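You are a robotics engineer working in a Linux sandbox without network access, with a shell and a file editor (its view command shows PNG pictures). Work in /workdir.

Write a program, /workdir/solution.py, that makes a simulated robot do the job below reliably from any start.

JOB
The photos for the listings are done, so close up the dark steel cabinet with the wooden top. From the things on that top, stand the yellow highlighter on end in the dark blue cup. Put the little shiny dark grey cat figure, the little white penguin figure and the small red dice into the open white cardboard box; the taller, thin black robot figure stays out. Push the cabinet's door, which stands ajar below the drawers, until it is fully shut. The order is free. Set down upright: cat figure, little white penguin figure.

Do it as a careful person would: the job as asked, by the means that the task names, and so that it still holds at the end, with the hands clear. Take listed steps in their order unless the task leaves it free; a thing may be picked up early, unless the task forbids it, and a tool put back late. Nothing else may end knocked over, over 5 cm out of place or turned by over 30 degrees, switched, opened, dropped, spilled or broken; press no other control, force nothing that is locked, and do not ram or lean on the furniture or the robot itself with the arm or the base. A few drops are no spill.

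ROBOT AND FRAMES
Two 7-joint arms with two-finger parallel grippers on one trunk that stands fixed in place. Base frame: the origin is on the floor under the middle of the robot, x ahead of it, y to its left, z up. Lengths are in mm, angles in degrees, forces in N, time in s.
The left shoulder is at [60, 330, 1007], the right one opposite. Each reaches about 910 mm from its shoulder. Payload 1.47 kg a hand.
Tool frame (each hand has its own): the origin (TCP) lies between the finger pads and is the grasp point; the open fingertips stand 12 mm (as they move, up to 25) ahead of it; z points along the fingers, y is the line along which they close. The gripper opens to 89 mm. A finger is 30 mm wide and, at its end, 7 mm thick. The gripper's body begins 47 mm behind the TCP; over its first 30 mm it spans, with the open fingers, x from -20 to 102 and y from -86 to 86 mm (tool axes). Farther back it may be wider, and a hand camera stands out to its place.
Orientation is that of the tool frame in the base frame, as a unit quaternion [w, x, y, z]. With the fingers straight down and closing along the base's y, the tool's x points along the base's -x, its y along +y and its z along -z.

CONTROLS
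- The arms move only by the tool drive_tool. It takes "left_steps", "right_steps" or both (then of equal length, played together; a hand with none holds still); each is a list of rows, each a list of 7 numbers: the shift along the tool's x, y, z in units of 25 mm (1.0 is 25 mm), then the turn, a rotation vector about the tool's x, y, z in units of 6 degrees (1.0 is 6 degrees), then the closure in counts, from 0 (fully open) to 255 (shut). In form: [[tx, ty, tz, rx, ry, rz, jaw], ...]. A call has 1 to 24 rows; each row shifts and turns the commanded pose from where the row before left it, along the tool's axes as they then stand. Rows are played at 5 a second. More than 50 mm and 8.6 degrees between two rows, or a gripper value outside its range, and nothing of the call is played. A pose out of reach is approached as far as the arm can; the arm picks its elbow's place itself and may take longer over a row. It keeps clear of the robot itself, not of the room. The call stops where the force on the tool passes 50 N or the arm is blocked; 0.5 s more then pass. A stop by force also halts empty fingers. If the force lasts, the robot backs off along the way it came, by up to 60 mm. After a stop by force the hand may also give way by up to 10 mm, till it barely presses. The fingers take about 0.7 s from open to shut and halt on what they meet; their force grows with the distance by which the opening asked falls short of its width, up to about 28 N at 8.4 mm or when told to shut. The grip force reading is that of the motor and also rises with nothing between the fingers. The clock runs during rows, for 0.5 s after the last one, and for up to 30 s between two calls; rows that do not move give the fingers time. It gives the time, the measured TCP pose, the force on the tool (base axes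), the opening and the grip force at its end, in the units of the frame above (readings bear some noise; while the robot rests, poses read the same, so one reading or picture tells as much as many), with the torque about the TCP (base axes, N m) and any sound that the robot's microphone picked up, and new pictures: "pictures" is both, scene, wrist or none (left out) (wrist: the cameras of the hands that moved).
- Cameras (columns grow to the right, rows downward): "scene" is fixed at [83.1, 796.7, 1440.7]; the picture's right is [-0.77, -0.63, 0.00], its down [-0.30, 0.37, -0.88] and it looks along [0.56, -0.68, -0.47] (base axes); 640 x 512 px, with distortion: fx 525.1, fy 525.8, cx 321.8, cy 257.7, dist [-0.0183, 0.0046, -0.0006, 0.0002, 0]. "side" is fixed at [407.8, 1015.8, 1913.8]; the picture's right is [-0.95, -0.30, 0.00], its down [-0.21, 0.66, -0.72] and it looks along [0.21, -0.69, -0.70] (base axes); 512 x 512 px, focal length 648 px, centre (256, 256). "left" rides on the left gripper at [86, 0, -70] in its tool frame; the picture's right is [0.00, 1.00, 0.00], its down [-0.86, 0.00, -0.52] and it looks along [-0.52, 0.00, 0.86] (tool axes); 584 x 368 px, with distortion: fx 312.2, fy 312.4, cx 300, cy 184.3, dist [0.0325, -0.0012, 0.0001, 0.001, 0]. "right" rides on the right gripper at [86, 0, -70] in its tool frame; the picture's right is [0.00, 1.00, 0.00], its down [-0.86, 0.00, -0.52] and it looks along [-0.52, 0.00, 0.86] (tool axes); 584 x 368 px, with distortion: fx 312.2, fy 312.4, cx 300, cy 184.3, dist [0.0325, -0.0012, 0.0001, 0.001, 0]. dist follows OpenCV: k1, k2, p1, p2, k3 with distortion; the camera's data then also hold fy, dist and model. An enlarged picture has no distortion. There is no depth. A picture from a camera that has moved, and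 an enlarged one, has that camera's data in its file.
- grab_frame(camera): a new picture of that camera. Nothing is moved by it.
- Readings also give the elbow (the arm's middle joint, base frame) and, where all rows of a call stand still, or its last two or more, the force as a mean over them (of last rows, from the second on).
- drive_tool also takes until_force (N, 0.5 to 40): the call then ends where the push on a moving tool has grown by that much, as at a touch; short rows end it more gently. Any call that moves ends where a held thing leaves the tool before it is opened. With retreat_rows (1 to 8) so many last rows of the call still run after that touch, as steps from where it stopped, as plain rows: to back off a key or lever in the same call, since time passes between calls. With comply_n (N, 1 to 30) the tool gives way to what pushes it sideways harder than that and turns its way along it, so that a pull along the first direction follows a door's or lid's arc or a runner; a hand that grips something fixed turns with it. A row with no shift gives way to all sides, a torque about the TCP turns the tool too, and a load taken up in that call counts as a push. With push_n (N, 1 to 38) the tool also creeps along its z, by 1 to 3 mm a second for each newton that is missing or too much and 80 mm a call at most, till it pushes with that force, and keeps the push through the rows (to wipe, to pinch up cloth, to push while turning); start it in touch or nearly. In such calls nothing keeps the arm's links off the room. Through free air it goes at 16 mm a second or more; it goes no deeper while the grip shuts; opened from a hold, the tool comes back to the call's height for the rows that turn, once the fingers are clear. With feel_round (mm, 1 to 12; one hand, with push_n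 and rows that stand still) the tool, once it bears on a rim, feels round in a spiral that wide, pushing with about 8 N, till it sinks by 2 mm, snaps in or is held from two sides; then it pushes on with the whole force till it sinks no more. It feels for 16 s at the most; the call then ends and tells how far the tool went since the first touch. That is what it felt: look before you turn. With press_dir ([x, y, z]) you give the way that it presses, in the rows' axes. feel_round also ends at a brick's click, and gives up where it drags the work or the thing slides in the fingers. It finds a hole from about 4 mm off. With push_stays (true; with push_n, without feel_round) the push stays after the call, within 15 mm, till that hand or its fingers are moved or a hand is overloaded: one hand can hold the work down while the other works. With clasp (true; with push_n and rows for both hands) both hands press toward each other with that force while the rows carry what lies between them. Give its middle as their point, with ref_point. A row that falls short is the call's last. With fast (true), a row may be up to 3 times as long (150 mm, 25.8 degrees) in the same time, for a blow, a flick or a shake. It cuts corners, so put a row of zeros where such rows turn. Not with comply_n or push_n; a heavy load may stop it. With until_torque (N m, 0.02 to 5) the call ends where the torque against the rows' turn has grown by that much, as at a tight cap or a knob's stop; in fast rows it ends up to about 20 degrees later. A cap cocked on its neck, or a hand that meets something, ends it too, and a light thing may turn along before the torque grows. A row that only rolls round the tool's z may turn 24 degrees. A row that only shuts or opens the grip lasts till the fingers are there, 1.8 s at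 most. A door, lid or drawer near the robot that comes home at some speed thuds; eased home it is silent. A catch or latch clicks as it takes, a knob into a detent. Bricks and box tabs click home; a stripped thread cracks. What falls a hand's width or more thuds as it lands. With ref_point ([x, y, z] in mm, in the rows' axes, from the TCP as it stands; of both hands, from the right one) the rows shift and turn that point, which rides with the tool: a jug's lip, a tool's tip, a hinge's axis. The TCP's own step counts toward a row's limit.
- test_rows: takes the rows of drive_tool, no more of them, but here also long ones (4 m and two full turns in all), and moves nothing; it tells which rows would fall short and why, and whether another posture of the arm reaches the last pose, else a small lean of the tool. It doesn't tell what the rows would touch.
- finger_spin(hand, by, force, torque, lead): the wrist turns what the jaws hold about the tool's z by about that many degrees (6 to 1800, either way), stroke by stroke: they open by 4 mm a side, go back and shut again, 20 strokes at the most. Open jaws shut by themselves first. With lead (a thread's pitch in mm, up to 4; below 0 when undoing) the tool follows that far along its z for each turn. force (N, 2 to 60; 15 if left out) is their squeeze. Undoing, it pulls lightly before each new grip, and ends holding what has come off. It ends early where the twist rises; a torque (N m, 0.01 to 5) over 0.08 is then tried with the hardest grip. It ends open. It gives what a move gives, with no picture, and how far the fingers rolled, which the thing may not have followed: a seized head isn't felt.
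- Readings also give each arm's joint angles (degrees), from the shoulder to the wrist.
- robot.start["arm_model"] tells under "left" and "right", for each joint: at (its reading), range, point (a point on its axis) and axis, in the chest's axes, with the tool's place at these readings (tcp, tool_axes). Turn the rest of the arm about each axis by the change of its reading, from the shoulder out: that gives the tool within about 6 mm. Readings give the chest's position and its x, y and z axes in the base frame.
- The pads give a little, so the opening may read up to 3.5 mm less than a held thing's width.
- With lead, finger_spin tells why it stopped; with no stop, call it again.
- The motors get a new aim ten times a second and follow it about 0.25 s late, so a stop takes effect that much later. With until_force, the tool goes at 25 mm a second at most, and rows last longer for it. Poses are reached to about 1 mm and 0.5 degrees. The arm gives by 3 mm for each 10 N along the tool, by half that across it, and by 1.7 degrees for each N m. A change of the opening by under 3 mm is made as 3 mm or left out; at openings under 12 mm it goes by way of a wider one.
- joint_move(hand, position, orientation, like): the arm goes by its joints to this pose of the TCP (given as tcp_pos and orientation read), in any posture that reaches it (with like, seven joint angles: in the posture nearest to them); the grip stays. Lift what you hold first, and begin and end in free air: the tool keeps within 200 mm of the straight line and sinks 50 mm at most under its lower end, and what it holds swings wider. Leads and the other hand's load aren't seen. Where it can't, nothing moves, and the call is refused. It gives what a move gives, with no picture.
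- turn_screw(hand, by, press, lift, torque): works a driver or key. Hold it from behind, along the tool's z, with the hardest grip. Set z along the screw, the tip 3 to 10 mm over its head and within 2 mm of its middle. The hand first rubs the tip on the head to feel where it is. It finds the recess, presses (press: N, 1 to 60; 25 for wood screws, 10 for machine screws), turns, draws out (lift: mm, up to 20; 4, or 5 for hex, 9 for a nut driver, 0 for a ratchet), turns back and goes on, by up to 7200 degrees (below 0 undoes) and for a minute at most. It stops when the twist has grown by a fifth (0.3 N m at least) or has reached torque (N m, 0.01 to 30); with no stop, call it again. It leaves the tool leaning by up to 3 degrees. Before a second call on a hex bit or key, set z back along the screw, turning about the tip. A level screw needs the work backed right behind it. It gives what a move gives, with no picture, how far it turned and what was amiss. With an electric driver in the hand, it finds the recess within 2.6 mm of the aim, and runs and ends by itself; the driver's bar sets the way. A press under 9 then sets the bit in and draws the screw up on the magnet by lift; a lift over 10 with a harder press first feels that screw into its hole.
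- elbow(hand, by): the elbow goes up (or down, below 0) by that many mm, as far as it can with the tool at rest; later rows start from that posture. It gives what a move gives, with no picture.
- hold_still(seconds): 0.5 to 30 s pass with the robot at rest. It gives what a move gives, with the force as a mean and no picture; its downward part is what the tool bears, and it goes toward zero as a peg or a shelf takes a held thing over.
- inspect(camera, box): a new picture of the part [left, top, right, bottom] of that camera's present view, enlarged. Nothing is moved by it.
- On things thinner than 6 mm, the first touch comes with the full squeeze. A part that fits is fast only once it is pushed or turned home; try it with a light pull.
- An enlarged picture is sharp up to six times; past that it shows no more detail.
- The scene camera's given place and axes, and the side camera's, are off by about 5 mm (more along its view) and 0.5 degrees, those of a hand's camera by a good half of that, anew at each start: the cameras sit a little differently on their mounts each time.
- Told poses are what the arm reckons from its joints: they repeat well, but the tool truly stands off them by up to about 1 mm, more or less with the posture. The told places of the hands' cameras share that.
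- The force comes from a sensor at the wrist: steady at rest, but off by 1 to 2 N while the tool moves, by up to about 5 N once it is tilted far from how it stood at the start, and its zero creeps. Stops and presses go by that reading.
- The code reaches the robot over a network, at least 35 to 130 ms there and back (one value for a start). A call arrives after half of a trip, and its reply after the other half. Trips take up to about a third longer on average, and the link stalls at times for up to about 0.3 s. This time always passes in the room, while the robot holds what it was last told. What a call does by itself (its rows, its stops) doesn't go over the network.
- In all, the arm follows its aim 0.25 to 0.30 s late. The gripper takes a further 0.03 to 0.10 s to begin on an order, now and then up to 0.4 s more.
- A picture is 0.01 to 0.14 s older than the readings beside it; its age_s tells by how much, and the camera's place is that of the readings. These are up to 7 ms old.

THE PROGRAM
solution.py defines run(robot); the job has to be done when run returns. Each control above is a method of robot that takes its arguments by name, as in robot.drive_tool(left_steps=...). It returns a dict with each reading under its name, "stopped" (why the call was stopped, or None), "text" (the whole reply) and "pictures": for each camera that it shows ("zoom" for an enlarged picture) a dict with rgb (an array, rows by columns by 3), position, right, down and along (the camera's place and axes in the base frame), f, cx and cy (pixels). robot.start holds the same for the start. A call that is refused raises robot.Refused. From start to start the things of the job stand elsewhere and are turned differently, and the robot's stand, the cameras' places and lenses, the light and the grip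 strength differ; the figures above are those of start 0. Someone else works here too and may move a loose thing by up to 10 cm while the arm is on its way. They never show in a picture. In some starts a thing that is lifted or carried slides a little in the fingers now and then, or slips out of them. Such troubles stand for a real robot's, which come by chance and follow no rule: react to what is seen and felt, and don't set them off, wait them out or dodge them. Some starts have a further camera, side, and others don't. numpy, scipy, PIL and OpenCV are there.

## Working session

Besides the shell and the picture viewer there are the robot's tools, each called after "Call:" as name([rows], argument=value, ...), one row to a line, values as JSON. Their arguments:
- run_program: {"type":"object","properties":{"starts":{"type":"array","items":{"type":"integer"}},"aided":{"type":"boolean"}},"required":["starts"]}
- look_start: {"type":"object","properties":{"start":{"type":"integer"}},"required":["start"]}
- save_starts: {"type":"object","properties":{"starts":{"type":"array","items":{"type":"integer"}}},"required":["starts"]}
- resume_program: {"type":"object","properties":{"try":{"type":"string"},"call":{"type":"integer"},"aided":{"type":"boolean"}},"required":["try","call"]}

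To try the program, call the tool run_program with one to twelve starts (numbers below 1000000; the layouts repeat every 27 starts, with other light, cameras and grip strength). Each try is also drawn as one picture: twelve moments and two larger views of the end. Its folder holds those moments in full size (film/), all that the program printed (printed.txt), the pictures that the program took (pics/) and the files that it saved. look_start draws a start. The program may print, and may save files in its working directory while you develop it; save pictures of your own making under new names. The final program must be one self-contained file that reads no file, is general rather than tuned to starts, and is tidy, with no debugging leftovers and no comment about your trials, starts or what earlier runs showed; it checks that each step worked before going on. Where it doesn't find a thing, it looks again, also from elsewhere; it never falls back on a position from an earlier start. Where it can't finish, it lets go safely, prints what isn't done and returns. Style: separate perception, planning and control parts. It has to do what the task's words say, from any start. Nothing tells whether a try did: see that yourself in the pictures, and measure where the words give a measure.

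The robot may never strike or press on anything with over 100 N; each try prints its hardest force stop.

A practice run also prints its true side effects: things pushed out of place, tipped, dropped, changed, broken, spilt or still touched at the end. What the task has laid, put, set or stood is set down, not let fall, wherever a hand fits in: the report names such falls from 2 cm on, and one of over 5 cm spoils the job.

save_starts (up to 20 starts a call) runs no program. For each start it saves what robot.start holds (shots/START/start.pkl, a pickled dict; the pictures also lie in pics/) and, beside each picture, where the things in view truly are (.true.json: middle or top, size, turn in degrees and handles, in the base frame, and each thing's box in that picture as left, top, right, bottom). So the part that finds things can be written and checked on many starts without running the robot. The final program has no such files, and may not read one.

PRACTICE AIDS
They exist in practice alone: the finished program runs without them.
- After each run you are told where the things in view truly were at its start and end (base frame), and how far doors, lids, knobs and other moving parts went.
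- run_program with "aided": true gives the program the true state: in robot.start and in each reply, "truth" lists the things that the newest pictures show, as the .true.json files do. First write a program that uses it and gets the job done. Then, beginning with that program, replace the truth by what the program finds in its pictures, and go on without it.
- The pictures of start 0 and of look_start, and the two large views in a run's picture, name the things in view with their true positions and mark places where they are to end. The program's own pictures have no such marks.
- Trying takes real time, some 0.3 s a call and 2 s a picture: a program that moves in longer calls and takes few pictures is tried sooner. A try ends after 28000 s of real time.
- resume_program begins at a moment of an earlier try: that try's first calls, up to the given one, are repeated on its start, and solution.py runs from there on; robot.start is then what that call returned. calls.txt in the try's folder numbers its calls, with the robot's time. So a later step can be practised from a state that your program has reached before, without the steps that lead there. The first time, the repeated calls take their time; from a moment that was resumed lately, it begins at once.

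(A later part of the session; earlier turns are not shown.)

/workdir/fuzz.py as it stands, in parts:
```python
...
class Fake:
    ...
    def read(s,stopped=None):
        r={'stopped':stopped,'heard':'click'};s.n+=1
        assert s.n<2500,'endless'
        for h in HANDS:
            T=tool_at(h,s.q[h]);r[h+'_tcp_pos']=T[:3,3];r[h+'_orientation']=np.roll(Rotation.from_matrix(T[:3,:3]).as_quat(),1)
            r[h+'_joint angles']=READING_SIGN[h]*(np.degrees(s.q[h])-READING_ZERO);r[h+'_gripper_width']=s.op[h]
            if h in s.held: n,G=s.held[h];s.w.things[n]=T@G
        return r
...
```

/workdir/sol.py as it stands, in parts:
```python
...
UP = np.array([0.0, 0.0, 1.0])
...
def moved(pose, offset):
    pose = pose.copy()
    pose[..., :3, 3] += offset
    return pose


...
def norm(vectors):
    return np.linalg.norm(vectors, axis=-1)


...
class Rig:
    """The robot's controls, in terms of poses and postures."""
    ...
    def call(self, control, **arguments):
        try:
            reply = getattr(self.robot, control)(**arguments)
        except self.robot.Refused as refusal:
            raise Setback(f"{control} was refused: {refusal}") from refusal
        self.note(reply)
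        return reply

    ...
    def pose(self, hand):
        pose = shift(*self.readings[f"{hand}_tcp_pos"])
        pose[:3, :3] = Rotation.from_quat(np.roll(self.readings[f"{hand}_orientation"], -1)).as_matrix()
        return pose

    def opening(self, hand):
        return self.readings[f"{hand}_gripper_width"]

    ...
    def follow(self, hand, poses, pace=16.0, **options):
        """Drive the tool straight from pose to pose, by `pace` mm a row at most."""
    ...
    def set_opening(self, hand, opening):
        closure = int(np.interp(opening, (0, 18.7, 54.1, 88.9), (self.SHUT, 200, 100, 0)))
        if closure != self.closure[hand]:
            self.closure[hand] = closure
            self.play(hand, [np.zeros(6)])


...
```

View /workdir/v.png

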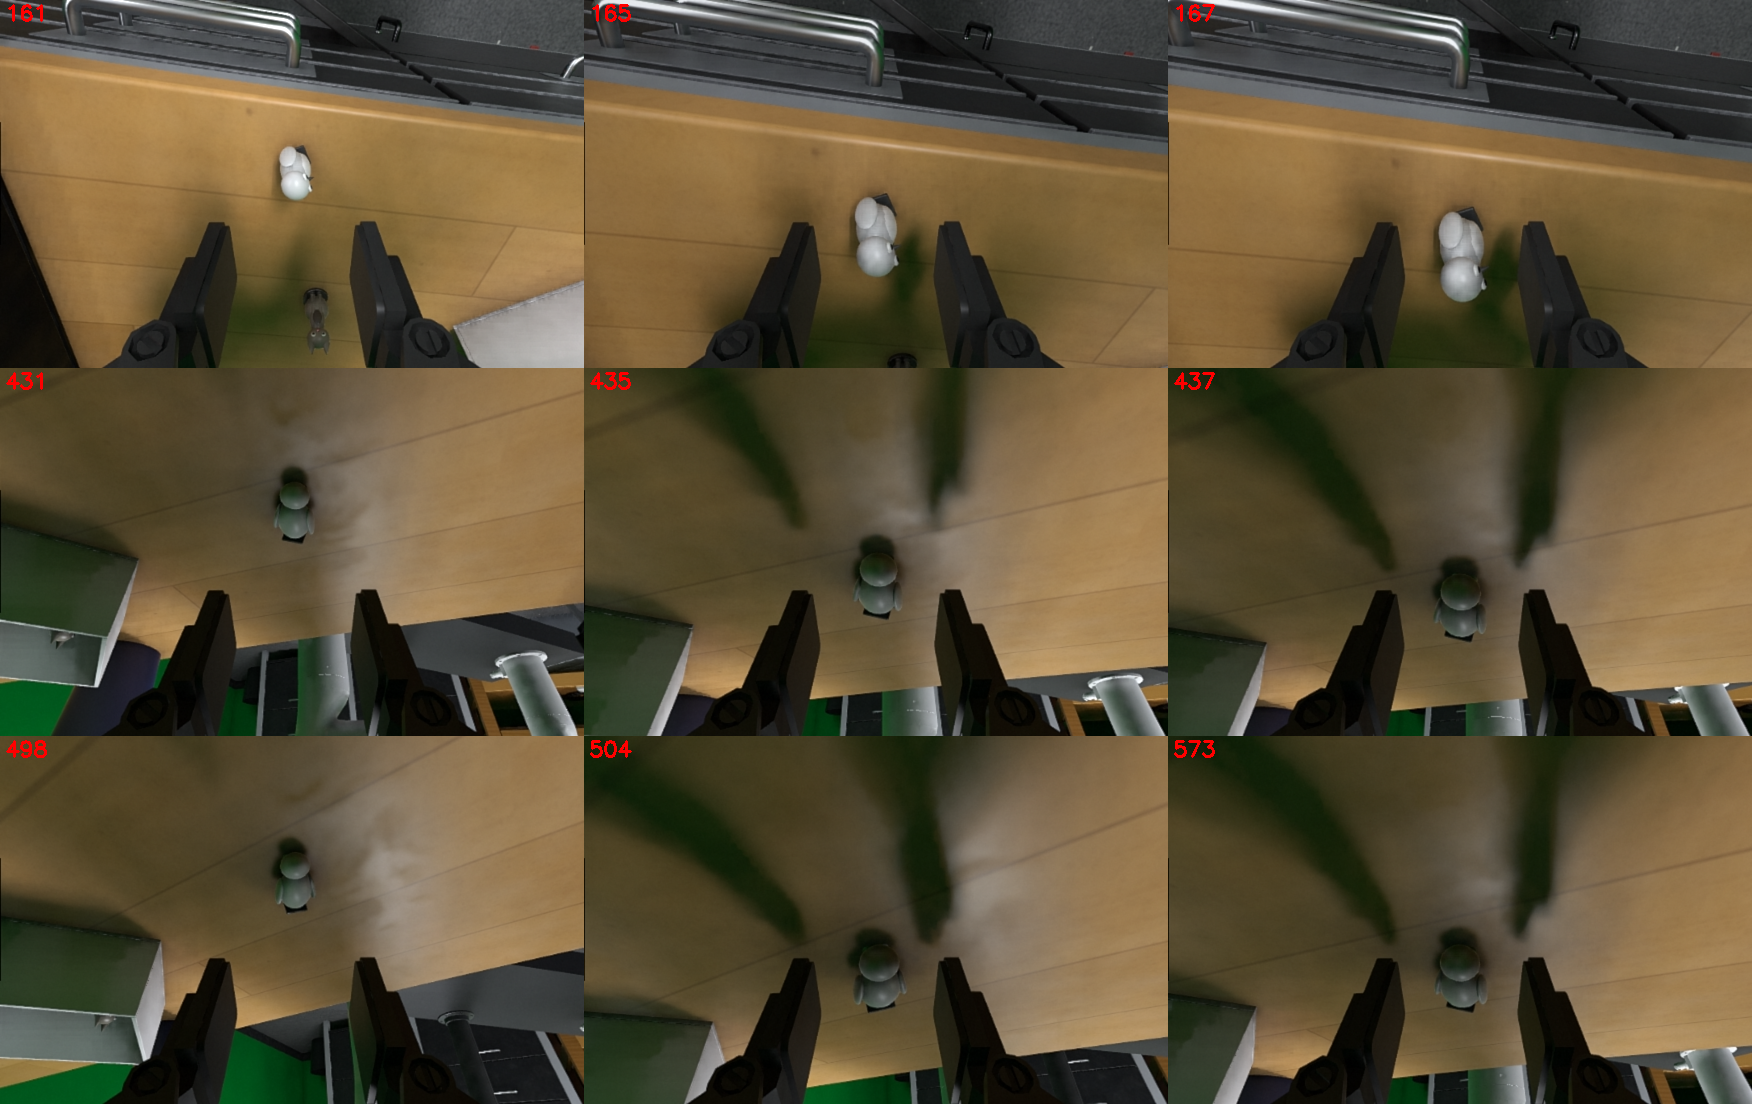

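```bash
cd /workdir && cat build.py x_dev.py | head -150; sed -n 428,445p runs/027_start2345/calls.txt; grep -n "PENGUIN" src/10_models.py; sed -n '/^SHAPES/,/^}/p' src/10_models.py
```

```text
import sys,glob
mode=sys.argv[1] if len(sys.argv)>1 else ''
s=''.join(open(f).read() for f in sorted(glob.glob('/workdir/src/*.py')))
open('/workdir/sol.py','w').write(s)
if mode=='lib': sys.exit()
for m in sys.argv[1:]:
    if m.startswith('res:'):   # res:run:start:call  -> belief of the first view after that call (or the last before)
        import lg
        _,n,st,c=m.split(':');L=lg.log(n,st);e=([e for e in L['views'] if e['call']>int(c)] or L['views'][-1:])[0]
        s+=f"\nSTATE.update(cabinet={e['cabinet'].tolist()}, things={ {k:v.tolist() for k,v in e['things'].items()} })\n"
    elif '=' in m: s+='\n'+m+'\n'
    else: s+=open(f'/workdir/x_{m}.py').read()
open('/workdir/solution.py','w').write(s)


# ---------------- dev logging
import pickle as _pk, time as _tm, traceback as _tb
np.set_printoptions(precision=1, suppress=True, linewidth=170)
LOG, VIEWS, TAG, JOB, TRUTH = [], [], [''], [None], {}
TN = {'little cat figure': CAT, 'little penguin figure': PENGUIN, 'dice': DICE, 'highlighter': PEN, 'pen cup': CUP, 'brush cup': CUP, 'open white box': BOX, 'open box': BOX}
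def say(*a):
    with open('notes.txt', 'a') as f: print(f"{JOB[0].rig.readings['clock']:.0f}", *a, file=f)
_call = Rig.call
def _logged(self, control, **a):
    r = _call(self, control, **a)
    for t in r.get('truth') or ():
        if t['name'] in TN: TRUTH[TN[t['name']]] = t
    LOG.append(dict(control=control, args=a, tag=TAG[-1], reply={k: v for k, v in {**self.readings, **r}.items() if k not in ('pictures', 'arm_model')}))
    if r.get('stopped') and 'as much as was asked' not in r['stopped']: say('STOP', len(LOG), r['stopped'][:70])
    if r.get('heard') and 'click' not in r['heard']: say('HEARD', r['heard'])
    return r
Rig.call = _logged
_view = Eyes.view
def _viewed(self, camera, picture=None):
    if len(VIEWS) > MOST_VIEWS: raise RuntimeError('too many pictures')
    picture = picture or self.rig.picture(camera)
    v = _view(self, camera, picture); w = JOB[0].world
    VIEWS.append(dict(camera=camera, picture=picture, position=v.position, body=self.rig.body(), tag=TAG[-1], call=len(LOG), truth=dict(TRUTH),
                      cabinet=w and w.cabinet, things=w and dict(w.things), tool=self.rig.pose(camera) if camera in HANDS else None))
    return v
Eyes.view = _viewed
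def _errs(w, names):
    out = ''
    for n in names:
        if n not in w.things: out += f' {n[:3]}:MISSING'; continue
        p = w.things[n]; out += f" {n[:3]}{'' if is_upright(p) else '/L'}"
        if n in TRUTH:
            t = TRUTH[n]; out += f"{np.round(middle(n, p) - t.get('centre', t.get('top')))[:2].astype(int).tolist()}".replace(' ', '')
            if n in FIGURES and (t.get('tilt', 0) > 30) == is_upright(p): out += f"!TILT{t['tilt']}"
        else: out += str(np.round(middle(n, p)[:2]).astype(int).tolist()).replace(' ', '')
    return out
def _wrap(method, describe):
    inner = getattr(Job, method)
    def outer(self, *a, **k):
        JOB[0] = self; TAG.append(method); n0 = len(LOG)
        try: r = inner(self, *a, **k)
        except Setback as e:
            say(f'#{n0}', method, 'X', str(e)[:110]); raise
        finally: TAG.pop()
        say(f'#{n0}', method, describe(self, r, *a)); return r
    setattr(Job, method, outer)
_wrap('find_furniture', lambda j, r: f"{j.world.cabinet[:2, 3]} {heading(j.world.cabinet[:3, 0]):.1f} door {j.world.door_angle}")
_wrap('survey', lambda j, r, *a: _errs(j.world, LOOKS))
_wrap('examine', lambda j, r, n: _errs(j.world, [n]))
_wrap('look_into_box', lambda j, r, h: _errs(j.world, [BOX] + j.world.contents(BOX)) + f" missing {j.world.missing()}")
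_wrap('look_into_cup', lambda j, r, h: _errs(j.world, [CUP, PEN]))
_wrap('find_container', lambda j, r, h, c: _errs(j.world, [c]))
_wrap('pick', lambda j, r, m: f"{m.name[:4]} {m.hand[0]} cost {m.cost:.1f} w{j.rig.opening(m.hand)} h{np.linalg.norm(m.grip[:3,3]):.0f} rest {m.rest is not None}")
_wrap('set_down', lambda j, r, m, rests: _errs(j.world, [m.name]) + f" tilt {TRUTH.get(m.name, {}).get('tilt')}")
_wrap('look_at_door', lambda j, r: r)
_wrap('slide', lambda j, r, u: f'{u.name} {u.hand} by {u.travel[:2]}')
_wrap('push_door', lambda j, r: r)
_touch = Rig.touch
def _touched(self, hand, pose, **k):
    r = _touch(self, hand, pose, **k); say(f"   touch {r} dz{(self.pose(hand) - pose)[2, 3]:.1f} w{self.opening(hand)}"); return r
Rig.touch = _touched
STATE, MOST_VIEWS = {}, 125
def _restore(self):
    JOB[0] = self
    self.world = World(np.array(STATE['cabinet']), self.rig.postures); self.world.door_angle = 25.0
    self.world.things = {k: np.array(v) for k, v in STATE['things'].items()}
    for h in HANDS: self.rig.closure[h] = int(np.interp(self.rig.opening(h), (0, 18.7, 54.1, 88.9), (255, 200, 100, 0)))
_run = run
def run(robot):
    if STATE:
        real = robot
        class R:
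            Refused = real.Refused
            start = {**real.start, 'pictures': {'scene': None, 'left': None, 'right': None}}
            def __getattr__(self, k): return getattr(real, k)
        robot = R(); Job.find_furniture = _restore
    try:
        _run(robot)
    except Exception:
        print(_tb.format_exc()[-900:])
    _pk.dump(dict(start={k: v for k, v in robot.start.items() if k != 'pictures'}, log=LOG, views=VIEWS), open('log.pkl', 'wb'))
428 605.8 s joint_move
429 607.0 s drive_tool
430 607.8 s drive_tool
431 607.8 s grab_frame
432 609.9 s drive_tool
433 610.0 s grab_frame
434 611.7 s drive_tool
435 611.7 s grab_frame
436 613.1 s drive_tool
437 613.1 s grab_frame
438 614.4 s drive_tool
439 615.6 s drive_tool
440 616.6 s drive_tool
441 618.7 s joint_move
442 619.9 s joint_move
443 622.0 s joint_move
444 622.0 s grab_frame
445 623.4 s joint_move
123:CAT, PENGUIN, DICE, PEN = "cat figure", "penguin figure", "dice", "highlighter"
125:FIGURES = (CAT, PENGUIN)
126:GOALS = {PEN: CUP, DICE: BOX, PENGUIN: BOX, CAT: BOX}
137:    PENGUIN: Shape(39, 8.5, 46, 28, (14, 34), (34, 14),
157:    PENGUIN: {"speck": [lathe((0, 6.5), (7, 10), (13, 11), (21, 9.5), (26, 5)),
168:FIGURE_LIGHT = {CAT: 0.0, PENGUIN: 0.45}  # logarithm of their brightness beside the wood's
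SHAPES = {
    CAT: Shape(50, 9.0, 46, 24, (36, 41), (37.5, 16),
               np.array([(0, 0, 10, 12.0), (0, 0, 24, 9), (0, 0, 40, 11)])),
    PENGUIN: Shape(39, 8.5, 46, 28, (14, 34), (34, 14),
                   np.array([(0, 0, 11, 12.5), (0, 0, 20, 10), (0, 0, 31, 9)])),
    DICE: Shape(19, 9.5, 46, 28, (), (), np.array([(0, 0, 9.5, 14.0)])),
    PEN: Shape(99, 7.5, 42, 26, (), (78, 62, 46, 14),
               np.r_[beads((0, 0, 9), (0, 0, 24), 12, 8), beads((0, 0, 34), (0, 0, 92), 7.5, 8)]),
    ROBOT_FIGURE: Shape(75, 8.0, 0, 0, (), (), beads((0, 0, 12), (0, 0, 62), 19, 17)),
}
```

```bash
cd /workdir && python3 build.py lib && cp sol.py solution.py && cat >> solution.py <<'E'


def run(robot):
    real = robot
    class R:
        Refused = real.Refused
        start = {**real.start, 'pictures': {'scene': None, 'left': None, 'right': None}}
        def __getattr__(self, k): return getattr(real, k)
    rig = Rig(R()); h = 'left'
    np.set_printoptions(precision=1, suppress=True, linewidth=170)
    def show(tag):
        r = rig.call('grab_frame', camera=h)
        t = [t for t in r.get('truth') or () if 'peng' in t['name']]
        print(tag, rig.opening(h), rig.readings['left_grip_force'], rig.pose(h)[:3, 3], rig.readings['left_wrist_force'], t)
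    print(np.round(rig.pose(h),2).tolist())
    rig.closure[h] = int(np.interp(rig.opening(h), (0, 18.7, 54.1, 88.9), (255, 200, 100, 0)))
    show('low')
    for w in (30, 24, 20, 16, 0):
        rig.set_opening(h, w); show(w)
    for k in range(3):
        rig.follow(h, [moved(rig.pose(h), 8 * UP)], pace=8); show('up')
E
```

```text
(no output)
```

Call:
resume_program(try="027_start2345", call=438, aided=true)

```text
start 2345: the program ran to its end; ended at 623 s after 17 calls; force stops 0; side effects: mini penguin tipped; mini penguin is still touched; picture: runs/029_start2345/film.png
truly, at the start (base frame, mm): highlighter middle [463.0, 502.0, 937.0], turned 39.0 degrees; pen cup top [173.0, 663.0, 934.0], turned -120.0 degrees; little cat figure middle [450.0, 562.0, 955.0], turned -36.0 degrees; open white box top [318.0, 755.0, 933.0], turned -92.0 degrees; little penguin figure middle [384.0, 452.0, 950.0], turned -106.0 degrees; dice middle [353.0, 536.0, 939.0], turned 171.0 degrees; second cabinet door middle [392.0, 222.0, 382.0], turned to 25.0 degrees (shut 0.0, open 110.0); brush cup middle [173.0, 663.0, 985.0], turned -120.0 degrees; turntable button middle [654.0, 138.0, 988.0], slid to -0.0 (shut 0.0, open 2.0)
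truly, at the end (base frame, mm): highlighter middle [157.0, 657.0, 982.0], turned 34.0 degrees; pen cup top [173.0, 663.0, 934.0], turned -120.0 degrees; little cat figure middle [324.0, 705.0, 958.0], turned 13.0 degrees; open white box top [318.0, 755.0, 933.0], turned -92.0 degrees; little penguin figure middle [471.0, 591.0, 961.0], turned 111.0 degrees; dice middle [337.0, 755.0, 942.0], turned 164.0 degrees; second cabinet door middle [392.0, 222.0, 382.0], turned to 25.0 degrees (shut 0.0, open 110.0); light tent cord middle [623.0, 693.0, 946.0]; open box middle [318.0, 755.0, 960.0], turned -92.0 degrees; light tent plug middle [614.0, 826.0, 1060.0], turned -45.0 degrees; second cabinet shallow drawer middle [606.0, 402.0, 812.0], slid to 0.0 (shut 0.0, open 320.0); brush cup middle [173.0, 663.0, 985.0], turned -120.0 degrees; second cabinet tool drawer middle [605.0, 401.0, 729.0], slid to 0.0 (shut 0.0, open 320.0); second cabinet lowest drawer middle [605.0, 401.0, 644.0], slid to 0.0 (shut 0.0, open 320.0); little robot figure middle [247.0, 955.0, 968.0], turned -135.0 degrees
truly, parts that move: second cabinet door turns from 0 (shut) to 110 (open) degrees: 25 at the start, 25 to 25 on the way, 25 at the end; turntable button slides from 0 (shut) to 2 (open) mm: -0 at the start, -0 to -0 on the way, -0 at the end; third cabinet shallow drawer slides from 0 (shut) to 320 (open) mm: 0 at the start, 0 to 0 on the way, 0 at the end; second cabinet shallow drawer slides from 0 (shut) to 320 (open) mm: 0 at the start, 0 to 0 on the way, 0 at the end; turntable plate turns from 0 (shut) to 360 (open) degrees: -0 at the start, -0 to -0 on the way, -0 at the end; second cabinet tool drawer slides from 0 (shut) to 320 (open) mm: 0 at the start, 0 to 0 on the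 way, 0 at the end; second cabinet lowest drawer slides from 0 (shut) to 320 (open) mm: 0 at the start, 0 to 0 on the way, 0 at the end; third cabinet tool drawer slides from 0 (shut) to 320 (open) mm: 0 at the start, 0 to 0 on the way, 0 at the end
[[0.84, 0.45, -0.31, 490.4], [0.42, -0.89, -0.15, 598.1], [-0.35, -0.0, -0.94, 959.5], [0.0, 0.0, 0.0, 1.0]]
low 46.9 0.0 [490.4 598.1 959.5] [0.3, -0.1, 0.7] [{'name': 'little penguin figure', 'centre': [473.0, 590.0, 938.0], 'size': [25.0, 17.0, 39.0], 'yaw': 116.0, 'tilt': 93, 'foot_top_z': [926.0, 951.0]}]
30 29.7 0.0 [490.4 598.  959.7] [0.3, -0.3, 0.7] [{'name': 'little penguin figure', 'centre': [473.0, 590.0, 938.0], 'size': [25.0, 17.0, 39.0], 'yaw': 116.0, 'tilt': 93, 'foot_top_z': [926.0, 951.0]}]
24 24.8 0.1 [490.4 598.  959.7] [0.4, -0.2, 0.8] [{'name': 'little penguin figure', 'centre': [473.0, 590.0, 938.0], 'size': [25.0, 17.0, 39.0], 'yaw': 116.0, 'tilt': 93, 'foot_top_z': [926.0, 951.0]}]
20 20.8 0.2 [490.4 598.  959.7] [0.3, -0.1, 0.8] [{'name': 'little penguin figure', 'centre': [474.0, 590.0, 938.0], 'size': [25.0, 17.0, 39.0], 'yaw': 116.0, 'tilt': 93, 'foot_top_z': [926.0, 951.0]}]
16 16.5 0.1 [490.3 598.3 960.8] [1.2, 0.6, 2.9] [{'name': 'little penguin figure', 'centre': [472.0, 591.0, 938.0], 'size': [25.0, 17.0, 39.0], 'yaw': 112.0, 'tilt': 94, 'foot_top_z': [924.0, 953.0]}]
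0 15.2 22.3 [490.5 597.9 961.3] [1.3, 0.0, 4.3] [{'name': 'little penguin figure', 'centre': [472.0, 591.0, 938.0], 'size': [25.0, 17.0, 39.0], 'yaw': 111.0, 'tilt': 94, 'foot_top_z': [924.0, 952.0]}]
up 15.2 22.4 [489.8 597.7 967.7] [0.4, -0.2, 0.5] [{'name': 'little penguin figure', 'centre': [471.0, 591.0, 944.0], 'size': [25.0, 17.0, 39.0], 'yaw': 111.0, 'tilt': 93, 'foot_top_z': [931.0, 958.0]}]
up 15.2 21.9 [489.7 598.  975.8] [0.2, -0.7, 0.6] [{'name': 'little penguin figure', 'centre': [471.0, 591.0, 953.0], 'size': [25.0, 17.0, 39.0], 'yaw': 111.0, 'tilt': 93, 'foot_top_z': [939.0, 966.0]}]
up 15.2 22.2 [489.9 597.8 984.3] [0.1, 0.1, 0.8] [{'name': 'little penguin figure', 'centre': [471.0, 591.0, 961.0], 'size': [25.0, 17.0, 39.0], 'yaw': 111.0, 'tilt': 93, 'foot_top_z': [947.0, 975.0]}]
```

```bash
cd /workdir && cp sol.py solution.py && cat >> solution.py <<'E'


def run(robot):
    real = robot
    class R:
        Refused = real.Refused
        start = {**real.start, 'pictures': {'scene': None, 'left': None, 'right': None}}
        def __getattr__(self, k): return getattr(real, k)
    rig = Rig(R()); h = 'left'
    np.set_printoptions(precision=1, suppress=True, linewidth=170)
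    print(real.start['text'][:900])
    def show(tag):
        r = rig.call('grab_frame', camera=h)
        t = [t for t in r.get('truth') or () if 'peng' in t['name']]
        print(tag, rig.opening(h), rig.readings['left_grip_force'], rig.pose(h)[:3, 3], rig.readings['left_wrist_force'], t)
    rig.closure[h] = 255
    show('now')
    for k in range(2):
        rig.follow(h, [moved(rig.pose(h), 8 * UP)], pace=8); show('up')
E
```

```text
(no output)
```

Call:
resume_program(try="027_start2345", call=439, aided=true)

```text
start 2345: the program ran to its end; ended at 618 s after 5 calls; force stops 0; side effects: mini penguin tipped; picture: runs/030_start2345/film.png
truly, at the start (base frame, mm): highlighter middle [463.0, 502.0, 937.0], turned 39.0 degrees; pen cup top [173.0, 663.0, 934.0], turned -120.0 degrees; little cat figure middle [450.0, 562.0, 955.0], turned -36.0 degrees; open white box top [318.0, 755.0, 933.0], turned -92.0 degrees; little penguin figure middle [384.0, 452.0, 950.0], turned -106.0 degrees; dice middle [353.0, 536.0, 939.0], turned 171.0 degrees; second cabinet door middle [392.0, 222.0, 382.0], turned to 25.0 degrees (shut 0.0, open 110.0); brush cup middle [173.0, 663.0, 985.0], turned -120.0 degrees; turntable button middle [654.0, 138.0, 988.0], slid to -0.0 (shut 0.0, open 2.0)
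truly, at the end (base frame, mm): highlighter middle [157.0, 657.0, 982.0], turned 34.0 degrees; pen cup top [173.0, 663.0, 934.0], turned -120.0 degrees; little cat figure middle [324.0, 705.0, 958.0], turned 13.0 degrees; open white box top [318.0, 755.0, 933.0], turned -92.0 degrees; little penguin figure middle [469.0, 592.0, 938.0], turned 105.0 degrees; dice middle [337.0, 755.0, 942.0], turned 164.0 degrees; second cabinet door middle [392.0, 222.0, 382.0], turned to 25.0 degrees (shut 0.0, open 110.0); light tent cord middle [623.0, 693.0, 946.0]; open box middle [318.0, 755.0, 960.0], turned -92.0 degrees; light tent plug middle [614.0, 826.0, 1060.0], turned -45.0 degrees; second cabinet shallow drawer middle [606.0, 402.0, 812.0], slid to 0.0 (shut 0.0, open 320.0); brush cup middle [173.0, 663.0, 985.0], turned -120.0 degrees; second cabinet tool drawer middle [605.0, 401.0, 729.0], slid to 0.0 (shut 0.0, open 320.0); second cabinet lowest drawer middle [605.0, 401.0, 644.0], slid to 0.0 (shut 0.0, open 320.0); little robot figure middle [247.0, 955.0, 968.0], turned -135.0 degrees
truly, parts that move: second cabinet door turns from 0 (shut) to 110 (open) degrees: 25 at the start, 25 to 25 on the way, 25 at the end; turntable button slides from 0 (shut) to 2 (open) mm: -0 at the start, -0 to -0 on the way, -0 at the end; second cabinet shallow drawer slides from 0 (shut) to 320 (open) mm: 0 at the start, 0 to 0 on the way, 0 at the end; second cabinet tool drawer slides from 0 (shut) to 320 (open) mm: 0 at the start, 0 to 0 on the way, 0 at the end; second cabinet lowest drawer slides from 0 (shut) to 320 (open) mm: 0 at the start, 0 to 0 on the way, 0 at the end; third cabinet shallow drawer slides from 0 (shut) to 320 (open) mm: 0 at the start, 0 to 0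 on the way, 0 at the end
clock: 615.6
left_tcp_pos: [491.4, 597.8, 963.5]
left_orientation: [0.04, 0.958, 0.227, -0.169]
left_wrist_force: [1.5, -1.0, 6.9]
left_mean force: [1.19, -0.68, 4.6]
left_torque: [0.06, 0.08, -0.03]
left_gripper_width: 12.5
left_grip_force: 21.8
left_joint angles: [-32.8, 24.9, 2.2, 82.7, -2.3, 92.4, -3.7]
left_elbow: [204.8, 420.8, 1250.9]
right_tcp_pos: [125.0, -508.5, 1107.3]
right_orientation: [0.001, 0.819, -0.574, 0.001]
right_wrist_force: [0.1, 0.0, -0.2]
right_mean force: [0.13, -0.05, -0.28]
right_torque: [-0.01, 0.02, -0.01]
right_gripper_width: 88.8
right_grip_force: 0.1
right_joint angles: [-67.3, -55.1, -1.2, 135.0, -1.1, 100.0, 1.9]
right_elbow: [-21.9, -135.8, 1217.9]
left joints allow a turn about the tool's z of: [180.0, -190.0]
chest position: [-0.1, 0.0, 1006.9]
chest axes: [[1.0, 0.0, 0.0001], [0.0, 1.0, 0.0001], [-0.0001, -0.0001, 1.0]]
now 12.5 21.8 [491.4 597.8 963.5] [1.5, -1.0, 6.9] [{'name': 'little penguin figure', 'centre': [472.0, 591.0, 938.0], 'size': [25.0, 17.0, 39.0], 'yaw': 105.0, 'tilt': 93, 'foot_top_z': [927.0, 949.0]}]
up 0.0 17.4 [489.6 598.  967.8] [0.4, -0.2, 0.8] [{'name': 'little penguin figure', 'centre': [469.0, 592.0, 938.0], 'size': [25.0, 17.0, 39.0], 'yaw': 105.0, 'tilt': 93, 'foot_top_z': [926.0, 951.0]}]
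up 0.0 17.1 [489.4 598.  975.7] [0.8, -0.3, 1.3] [{'name': 'little penguin figure', 'centre': [469.0, 592.0, 938.0], 'size': [25.0, 17.0, 39.0], 'yaw': 105.0, 'tilt': 93, 'foot_top_z': [926.0, 951.0]}]
```

```bash
cd /workdir && sed -n 150,166p src/10_models.py; grep -n "PAD_HALF_WIDTH =\|def fingertip" -A3 src/10_models.py; grep -n "^TOP" src/10_models.py; cp sol.py solution.py && cat >> solution.py <<'E'


def run(robot):
    real = robot
    class R:
        Refused = real.Refused
        start = {**real.start, 'pictures': {'scene': None, 'left': None, 'right': None}}
        def __getattr__(self, k): return getattr(real, k)
    rig = Rig(R()); h = 'left'
    np.set_printoptions(precision=1, suppress=True, linewidth=170)
    def truth():
        r = rig.call('grab_frame', camera=h)
        return [t for t in r.get('truth') or () if 'peng' in t['name']][0]
    rig.closure[h] = int(np.interp(rig.opening(h), (0, 18.7, 54.1, 88.9), (255, 200, 100, 0)))
    base = rig.pose(h); t0 = truth(); out = base[:3, 0] * (1, 1, 0); out /= norm(out)
    for along, dz in ((-3, 0), (-5, 0), (-7, 0), (-3, 1), (-5, 1), (-5, 2), (0, -1), (0, 0)):
        t = truth(); d = (np.array(t['centre']) - t0['centre']) * (1, 1, 0)
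        p = moved(base, d + along * out + dz * UP)
        rig.follow(h, [p], pace=4); z0 = rig.pose(h)[2, 3]
        rig.set_opening(h, 0)
        print(along, dz, 'shut w', rig.opening(h), 'rise %.1f' % (rig.pose(h)[2, 3] - z0), 'F', rig.readings['left_wrist_force'][2], end=' ')
        rig.follow(h, [moved(p, 10 * UP)], pace=8); t = truth()
        print('lifted w', rig.opening(h), t['centre'], t['yaw'], t['tilt'])
        if rig.opening(h) < 4: rig.set_opening(h, 46)
        rig.follow(h, [p], pace=3); rig.set_opening(h, 46)
E
```

```text
               for end in (neighbour, corner + BOX_HEIGHT * UP)]
BOX_SPHERES = np.concatenate([beads(corner + z * UP, neighbour + z * UP, BOX_WALL, 12)
                              for corner, neighbour in zip(BOX_CORNERS, np.roll(BOX_CORNERS, 1, 0)) for z in (6, 50)])
CUP_RIM = lathe((CUP_HEIGHT, CUP_RIM_RADIUS), sides=24)
LOOKS = {
    CAT: {"speck": [lathe((0, 10), (3, 10)), lathe((3, 5), (8, 8), (13, 9.3), (18, 8), (22, 4.5)),
                    lathe((22, 5.5), (33, 4.5)), lathe((33, 4), (36, 6.6), (41, 6.8), (49, 3.5))]},
    PENGUIN: {"speck": [lathe((0, 6.5), (7, 10), (13, 11), (21, 9.5), (26, 5)),
                        lathe((26, 5), (30, 7.5), (35, 7.2), (39, 3))]},
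    DICE: {"red": [cuboid((-9.2, -9.2, 0), (9.2, 9.2, 18.8))]},
    PEN: {"yellow": [lathe((PEN_CAP, 7.8), (100, 7.8))], "speck": [lathe((-1, 8.5), (PEN_CAP, 8.5))]},
    ROBOT_FIGURE: {"speck": [cuboid((-6, -10, 0), (6, 10, 35)), cuboid((-6, -15, 35), (6, 15, 62)),
                             lathe((62, 6), (75, 6))]},
    CUP: {"blue": [CUP_RIM], "plain": [np.r_[CUP_RIM, lathe((0, CUP_FOOT_RADIUS), sides=24)]]},
    BOX: {"plain": [np.r_[BOX_RIM, BOX_RIM * (1, 1, 0)]],
          "ridge": [np.r_[side, side - BOX_WALL * np.sign(side) * (1, 1, 0)]
                    for side in (BOX_RIM[BOX_RIM[:, axis] * sign > 0] for axis, sign in product((0, 1), (1, -1)))]},
230:def fingertip(opening):
231-    """How far the fingertips stand ahead of the TCP."""
232-    return 25.3 - 55 + np.sqrt(55 ** 2 - (opening / 2 - 9) ** 2)
233-
98:TOP, TOP_THICKNESS = 930.0, 28.0
99:TOP_FRONT, TOP_BACK, TOP_RIGHT, TOP_LEFT = -3.0, 455.0, -305.0, 695.0
```

Call:
resume_program(try="027_start2345", call=438, aided=true)

```text
start 2345: the program ran to its end; ended at 663 s after 57 calls; force stops 0; side effects: mini penguin tipped; picture: runs/031_start2345/film.png
truly, at the start (base frame, mm): highlighter middle [463.0, 502.0, 937.0], turned 39.0 degrees; pen cup top [173.0, 663.0, 934.0], turned -120.0 degrees; little cat figure middle [450.0, 562.0, 955.0], turned -36.0 degrees; open white box top [318.0, 755.0, 933.0], turned -92.0 degrees; little penguin figure middle [384.0, 452.0, 950.0], turned -106.0 degrees; dice middle [353.0, 536.0, 939.0], turned 171.0 degrees; second cabinet door middle [392.0, 222.0, 382.0], turned to 25.0 degrees (shut 0.0, open 110.0); brush cup middle [173.0, 663.0, 985.0], turned -120.0 degrees; turntable button middle [654.0, 138.0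, 988.0], slid to -0.0 (shut 0.0, open 2.0)
truly, at the end (base frame, mm): highlighter middle [157.0, 657.0, 982.0], turned 34.0 degrees; pen cup top [173.0, 663.0, 934.0], turned -120.0 degrees; little cat figure middle [324.0, 705.0, 958.0], turned 13.0 degrees; open white box top [318.0, 755.0, 933.0], turned -92.0 degrees; little penguin figure middle [439.0, 575.0, 938.0], turned 99.0 degrees; dice middle [337.0, 755.0, 942.0], turned 164.0 degrees; second cabinet door middle [392.0, 222.0, 382.0], turned to 25.0 degrees (shut 0.0, open 110.0); light tent cord middle [623.0, 693.0, 946.0]; open box middle [318.0, 755.0, 960.0], turned -92.0 degrees; second cabinet shallow drawer middle [606.0, 402.0, 812.0], slid to 0.0 (shut 0.0, open 320.0); light tent plug middle [614.0, 826.0, 1060.0], turned -45.0 degrees; brush cup middle [173.0, 663.0, 985.0], turned -120.0 degrees; second cabinet tool drawer middle [605.0, 401.0, 729.0], slid to 0.0 (shut 0.0, open 320.0); second cabinet lowest drawer middle [605.0, 401.0, 644.0], slid to 0.0 (shut 0.0, open 320.0); little robot figure middle [247.0, 955.0, 968.0], turned -135.0 degrees; third cabinet shallow drawer middle [155.0, 853.0, 813.0], slid to 0.0 (shut 0.0, open 320.0)
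truly, parts that move: second cabinet door turns from 0 (shut) to 110 (open) degrees: 25 at the start, 25 to 25 on the way, 25 at the end; turntable button slides from 0 (shut) to 2 (open) mm: -0 at the start, -0 to -0 on the way, -0 at the end; second cabinet shallow drawer slides from 0 (shut) to 320 (open) mm: 0 at the start, 0 to 0 on the way, 0 at the end; second cabinet tool drawer slides from 0 (shut) to 320 (open) mm: 0 at the start, 0 to 0 on the way, 0 at the end; second cabinet lowest drawer slides from 0 (shut) to 320 (open) mm: 0 at the start, 0 to 0 on the way, 0 at the end; third cabinet shallow drawer slides from 0 (shut) to 320 (open) mm: 0 at the start, 0 to 0 on the way, 0 at the end
-3 0 shut w 15.2 rise 3.2 F 5.5 lifted w 15.2 [471.0, 590.0, 942.0] 108.0 90
-5 0 shut w 16.8 rise 4.2 F 11.3 lifted w 15.2 [471.0, 581.0, 940.0] 123.0 90
-7 0 shut w 24.1 rise 1.6 F 5.8 lifted w 24.1 [467.0, 586.0, 948.0] 121.0 93
-3 1 shut w 11.6 rise 3.8 F 6.7 lifted w 0.0 [460.0, 588.0, 938.0] 105.0 94
-5 1 shut w 11.6 rise 4.3 F 7.1 lifted w 0.0 [458.0, 579.0, 938.0] 133.0 93
-5 2 shut w 11.2 rise 3.5 F 5.9 lifted w 0.0 [448.0, 579.0, 938.0] 102.0 93
0 -1 shut w 15.2 rise 1.9 F 4.7 lifted w 15.2 [443.0, 579.0, 945.0] 111.0 94
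0 0 shut w 11.6 rise 3.5 F 7.1 lifted w 0.0 [439.0, 575.0, 938.0] 100.0 93
```

```bash
cd /workdir && python3 - <<'E'
s=open('solution.py').read()
s=s.replace("((-3, 0), (-5, 0), (-7, 0), (-3, 1), (-5, 1), (-5, 2), (0, -1), (0, 0))","((0, -2), (-1.5, -2), (0, -3), (-1.5, -1.5), (2, -2), (4, -2), (-3, -2), (0, -4))")
s=s.replace("rig.follow(h, [p], pace=4); z0 = rig.pose(h)[2, 3]","rig.follow(h, [p], pace=4); z0 = rig.pose(h)[2, 3]; print('short %.1f F %.1f' % (z0 - p[2, 3], rig.readings['left_wrist_force'][2]), end=' ')")
open('solution.py','w').write(s)
E
```

```text
(no output)
```

Call:
resume_program(try="027_start2345", call=438, aided=true)

```text
start 2345: the program ran to its end; ended at 667 s after 57 calls; force stops 0; side effects: mini penguin tipped; picture: runs/032_start2345/film.png
truly, at the start (base frame, mm): highlighter middle [463.0, 502.0, 937.0], turned 39.0 degrees; pen cup top [173.0, 663.0, 934.0], turned -120.0 degrees; little cat figure middle [450.0, 562.0, 955.0], turned -36.0 degrees; open white box top [318.0, 755.0, 933.0], turned -92.0 degrees; little penguin figure middle [384.0, 452.0, 950.0], turned -106.0 degrees; dice middle [353.0, 536.0, 939.0], turned 171.0 degrees; second cabinet door middle [392.0, 222.0, 382.0], turned to 25.0 degrees (shut 0.0, open 110.0); brush cup middle [173.0, 663.0, 985.0], turned -120.0 degrees; turntable button middle [654.0, 138.0, 988.0], slid to -0.0 (shut 0.0, open 2.0)
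truly, at the end (base frame, mm): highlighter middle [157.0, 657.0, 982.0], turned 34.0 degrees; pen cup top [173.0, 663.0, 934.0], turned -120.0 degrees; little cat figure middle [324.0, 705.0, 958.0], turned 13.0 degrees; open white box top [318.0, 755.0, 933.0], turned -92.0 degrees; little penguin figure middle [427.0, 572.0, 938.0], turned 111.0 degrees; dice middle [337.0, 755.0, 942.0], turned 164.0 degrees; second cabinet door middle [392.0, 222.0, 382.0], turned to 25.0 degrees (shut 0.0, open 110.0); light tent cord middle [623.0, 693.0, 946.0]; open box middle [318.0, 755.0, 960.0], turned -92.0 degrees; second cabinet shallow drawer middle [606.0, 402.0, 812.0], slid to 0.0 (shut 0.0, open 320.0); brush cup middle [173.0, 663.0, 985.0], turned -120.0 degrees; light tent plug middle [614.0, 826.0, 1060.0], turned -45.0 degrees; second cabinet tool drawer middle [605.0, 401.0, 729.0], slid to 0.0 (shut 0.0, open 320.0); second cabinet lowest drawer middle [605.0, 401.0, 644.0], slid to 0.0 (shut 0.0, open 320.0); little robot figure middle [247.0, 955.0, 968.0], turned -135.0 degrees; third cabinet shallow drawer middle [155.0, 853.0, 813.0], slid to 0.0 (shut 0.0, open 320.0)
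truly, parts that move: second cabinet door turns from 0 (shut) to 110 (open) degrees: 25 at the start, 25 to 25 on the way, 25 at the end; turntable button slides from 0 (shut) to 2 (open) mm: -0 at the start, -0 to -0 on the way, -0 at the end; second cabinet shallow drawer slides from 0 (shut) to 320 (open) mm: 0 at the start, 0 to 0 on the way, 0 at the end; second cabinet tool drawer slides from 0 (shut) to 320 (open) mm: 0 at the start, 0 to 0 on the way, 0 at the end; second cabinet lowest drawer slides from 0 (shut) to 320 (open) mm: 0 at the start, 0 to 0 on the way, 0 at the end; third cabinet shallow drawer slides from 0 (shut) to 320 (open) mm: 0 at the start, 0 to 0 on the way, 0 at the end
short 0.1 F 0.9 0 -2 shut w 15.2 rise 2.9 F 5.4 lifted w 15.2 [468.0, 590.0, 943.0] 109.0 92
short -0.9 F 4.7 -1.5 -2 shut w 21.4 rise 2.0 F 7.5 lifted w 0.0 [463.0, 585.0, 938.0] 103.0 94
short 0.3 F 4.0 0 -3 shut w 15.5 rise 2.5 F 9.6 lifted w 15.2 [456.0, 587.0, 939.0] 109.0 91
short -1.1 F 3.6 -1.5 -1.5 shut w 21.4 rise 1.8 F 9.6 lifted w 0.0 [444.0, 583.0, 938.0] 110.0 93
short -0.4 F 1.4 2 -2 shut w 15.2 rise 1.9 F 5.8 lifted w 15.2 [440.0, 579.0, 945.0] 123.0 95
short 0.4 F 1.1 4 -2 shut w 15.2 rise 1.4 F 4.4 lifted w 15.2 [438.0, 577.0, 945.0] 121.0 94
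short 0.1 F 0.7 -3 -2 shut w 14.9 rise 4.5 F 8.4 lifted w 12.5 [436.0, 574.0, 940.0] 120.0 93
short 0.8 F 17.0 0 -4 shut w 16.5 rise 2.3 F 19.4 lifted w 15.2 [425.0, 579.0, 939.0] 111.0 95
```

```bash
cd /workdir && for f in runs/*/notes.txt; do awk -v f=$(basename $(dirname $f)) '/examine/{e=$0} /pick (peng|cat )/{ if (e ~ /\/L/) print f, $0 } /pick X/{ if (e ~ /\/L/ && $0 ~ /figure/) print f, $0, "|", e }' $f; done | cut -c1-150; cat x_slip.py; cat x_boxdrop.py
```

```text
015_start19 188 #135 pick X the penguin figure is not in the hand | 172 #126 examine  pen/L[-1,0]
015_start19 247 #167 pick peng r cost 13.3 w22.0 h38 rest True
015_start19 304 #221 pick peng l cost 5.7 w16.0 h46 rest True
017_start61 252 #183 pick cat  l cost 9.3 w15.2 h49 rest True
020_start88 202 #133 pick peng l cost -0.3 w25.5 h26 rest True
020_start88 272 #176 pick peng l cost 14.3 w23.7 h23 rest True
020_start88 320 #211 pick peng l cost 9.9 w16.1 h46 rest True
020_start94 544 #395 pick cat  l cost 11.1 w13.6 h49 rest True
020_start95 336 #218 pick X the penguin figure is not where it was | 314 #207 examine  pen/L[0,1]
020_start95 380 #254 pick X the penguin figure is not where it was | 360 #243 examine  pen/L[0,1]
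020_start95 425 #290 pick X the penguin figure is not where it was | 403 #279 examine  pen/L[0,0]
020_start95 468 #326 pick X the penguin figure is not where it was | 448 #315 examine  pen/L[0,1]
020_start95 517 #362 pick X the penguin figure is a little off | 490 #351 examine  pen/L[0,0]
020_start95 743 #526 pick X the penguin figure is a little off | 717 #514 examine  pen/L[0,1]
020_start95 790 #563 pick X the penguin figure is not where it was | 770 #543 examine  pen/L[1,0]
020_start95 858 #617 pick X the penguin figure is not in the hand | 837 #605 examine  pen/L[0,0]
020_start95 937 #673 pick peng r cost 18.0 w24.4 h29 rest True
020_start95 1000 #728 pick peng l cost 9.5 w16.0 h46 rest True
020_start98 297 #198 pick peng l cost -4.3 w38.4 h32 rest True
020_start98 345 #232 pick X the penguin figure is not in the hand | 327 #222 examine  pen/L[-1,0]
020_start98 392 #269 pick peng l cost 12.1 w15.5 h46 rest True
021_start105 276 #176 pick peng l cost -4.8 w40.5 h29 rest True
021_start105 334 #216 pick peng l cost 6.3 w14.7 h48 rest False
021_start82 345 #245 pick cat  l cost 15.5 w17.6 h25 rest True
021_start82 391 #277 pick cat  l cost 11.2 w15.7 h46 rest True
022_start110 237 #154 pick peng l cost 10.3 w15.2 h43 rest True
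022_start110 414 #279 pick peng l cost 5.0 w16.0 h48 rest False
024_start135 380 #250 pick peng l cost 5.2 w15.6 h48 rest False
024_start142 364 #231 pick peng r cost 11.6 w15.5 h46 rest True
024_start149 402 #296 pick peng l cost 5.3 w13.3 h48 rest False
024_start149 563 #416 pick X the penguin figure is not where it was | 387 #281 examine  pen/L[-20,-202]
024_start156 237 #171 pick peng l cost 16.5 w24.4 h24 rest True
024_start156 288 #209 pick peng l cost 22.9 w15.7 h38 rest True
024_start156 349 #256 pick X the penguin figure is not in the hand | 328 #241 examine  pen/L[-1,1]
024_start156 391 #293 pick peng l cost 11.2 w15.7 h46 rest True
025_start201 432 #285 pick peng l cost 14.7 w24.1 h20 rest True
025_start201 494 #315 pick peng r cost 9.4 w24.4 h23 rest True
025_start201 633 #416 pick cat  r cost 5.7 w15.1 h49 rest False
025_start201 779 #528 pick peng l cost 7.3 w15.9 h48 rest False
025_start206 215 #143 pick peng l cost 23.8 w21.6 h38 rest True
025_start206 275 #181 pick peng l cost 11.3 w15.1 h43 rest True
025_start211 237 #159 pick peng l cost 10.8 w16.0 h48 rest True


# ---------------- dev: let go of things on purpose, to practise the recovery
MOST_VIEWS = 260
SLIP = {}
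_call2 = Rig.call
def _slipping(self, control, **a):
    r = _call2(self, control, **a); job = JOB[0]
    if not SLIP:
        g = np.random.default_rng(int(abs(self.robot.start['left_tcp_pos'][0] * 1000 + self.robot.start['right_tcp_pos'][1] * 10)))
        SLIP['todo'] = {n: int(g.integers(2)) for n in ([PEN] if g.random() < 0.5 else []) + [FIGURES[g.integers(2)]]}
    name = job and job.world and job.world.held
    if name in SLIP['todo'] and (control == 'joint_move' or TAG[-1] == 'pick'):
        SLIP['todo'][name] -= 1
        hand = next(h for h in HANDS if self.loads[h] is not None)
        if SLIP['todo'][name] < 0:
            del SLIP['todo'][name]
            if self.holds_something(hand) and job.world.on_top(self.pose(hand)[:3, 3] - 60 * job.world.cabinet[:3, 0]):
                say('LET GO of', name, self.pose(hand)[:3, 3]); o = self.opening(hand)
                self.set_opening(hand, o + 6); self.set_opening(hand, 0)
    return r
Rig.call = _slipping


# ---------------- dev: let go of a figure over the box on purpose, to practise the recovery
MOST_VIEWS = 260
SLIP = {}
_call2 = Rig.call
def _slipping(self, control, **a):
    r = _call2(self, control, **a); job = JOB[0]
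    if not SLIP:
        g = np.random.default_rng(int(abs(self.robot.start['left_tcp_pos'][0] * 1000 + self.robot.start['right_tcp_pos'][1] * 10)))
        SLIP['todo'] = [FIGURES[g.integers(2)]]
    name = job and job.world and job.world.held
    if name in SLIP['todo'] and control == 'grab_frame' and TAG[-1] == 'set_down':
        SLIP['todo'].remove(name)
        hand = next(h for h in HANDS if self.loads[h] is not None)
        say('LET GO of', name, self.pose(hand)[:3, 3]); o = self.opening(hand)
        self.set_opening(hand, o + 4); self.set_opening(hand, 0)
    return r
Rig.call = _slipping
```

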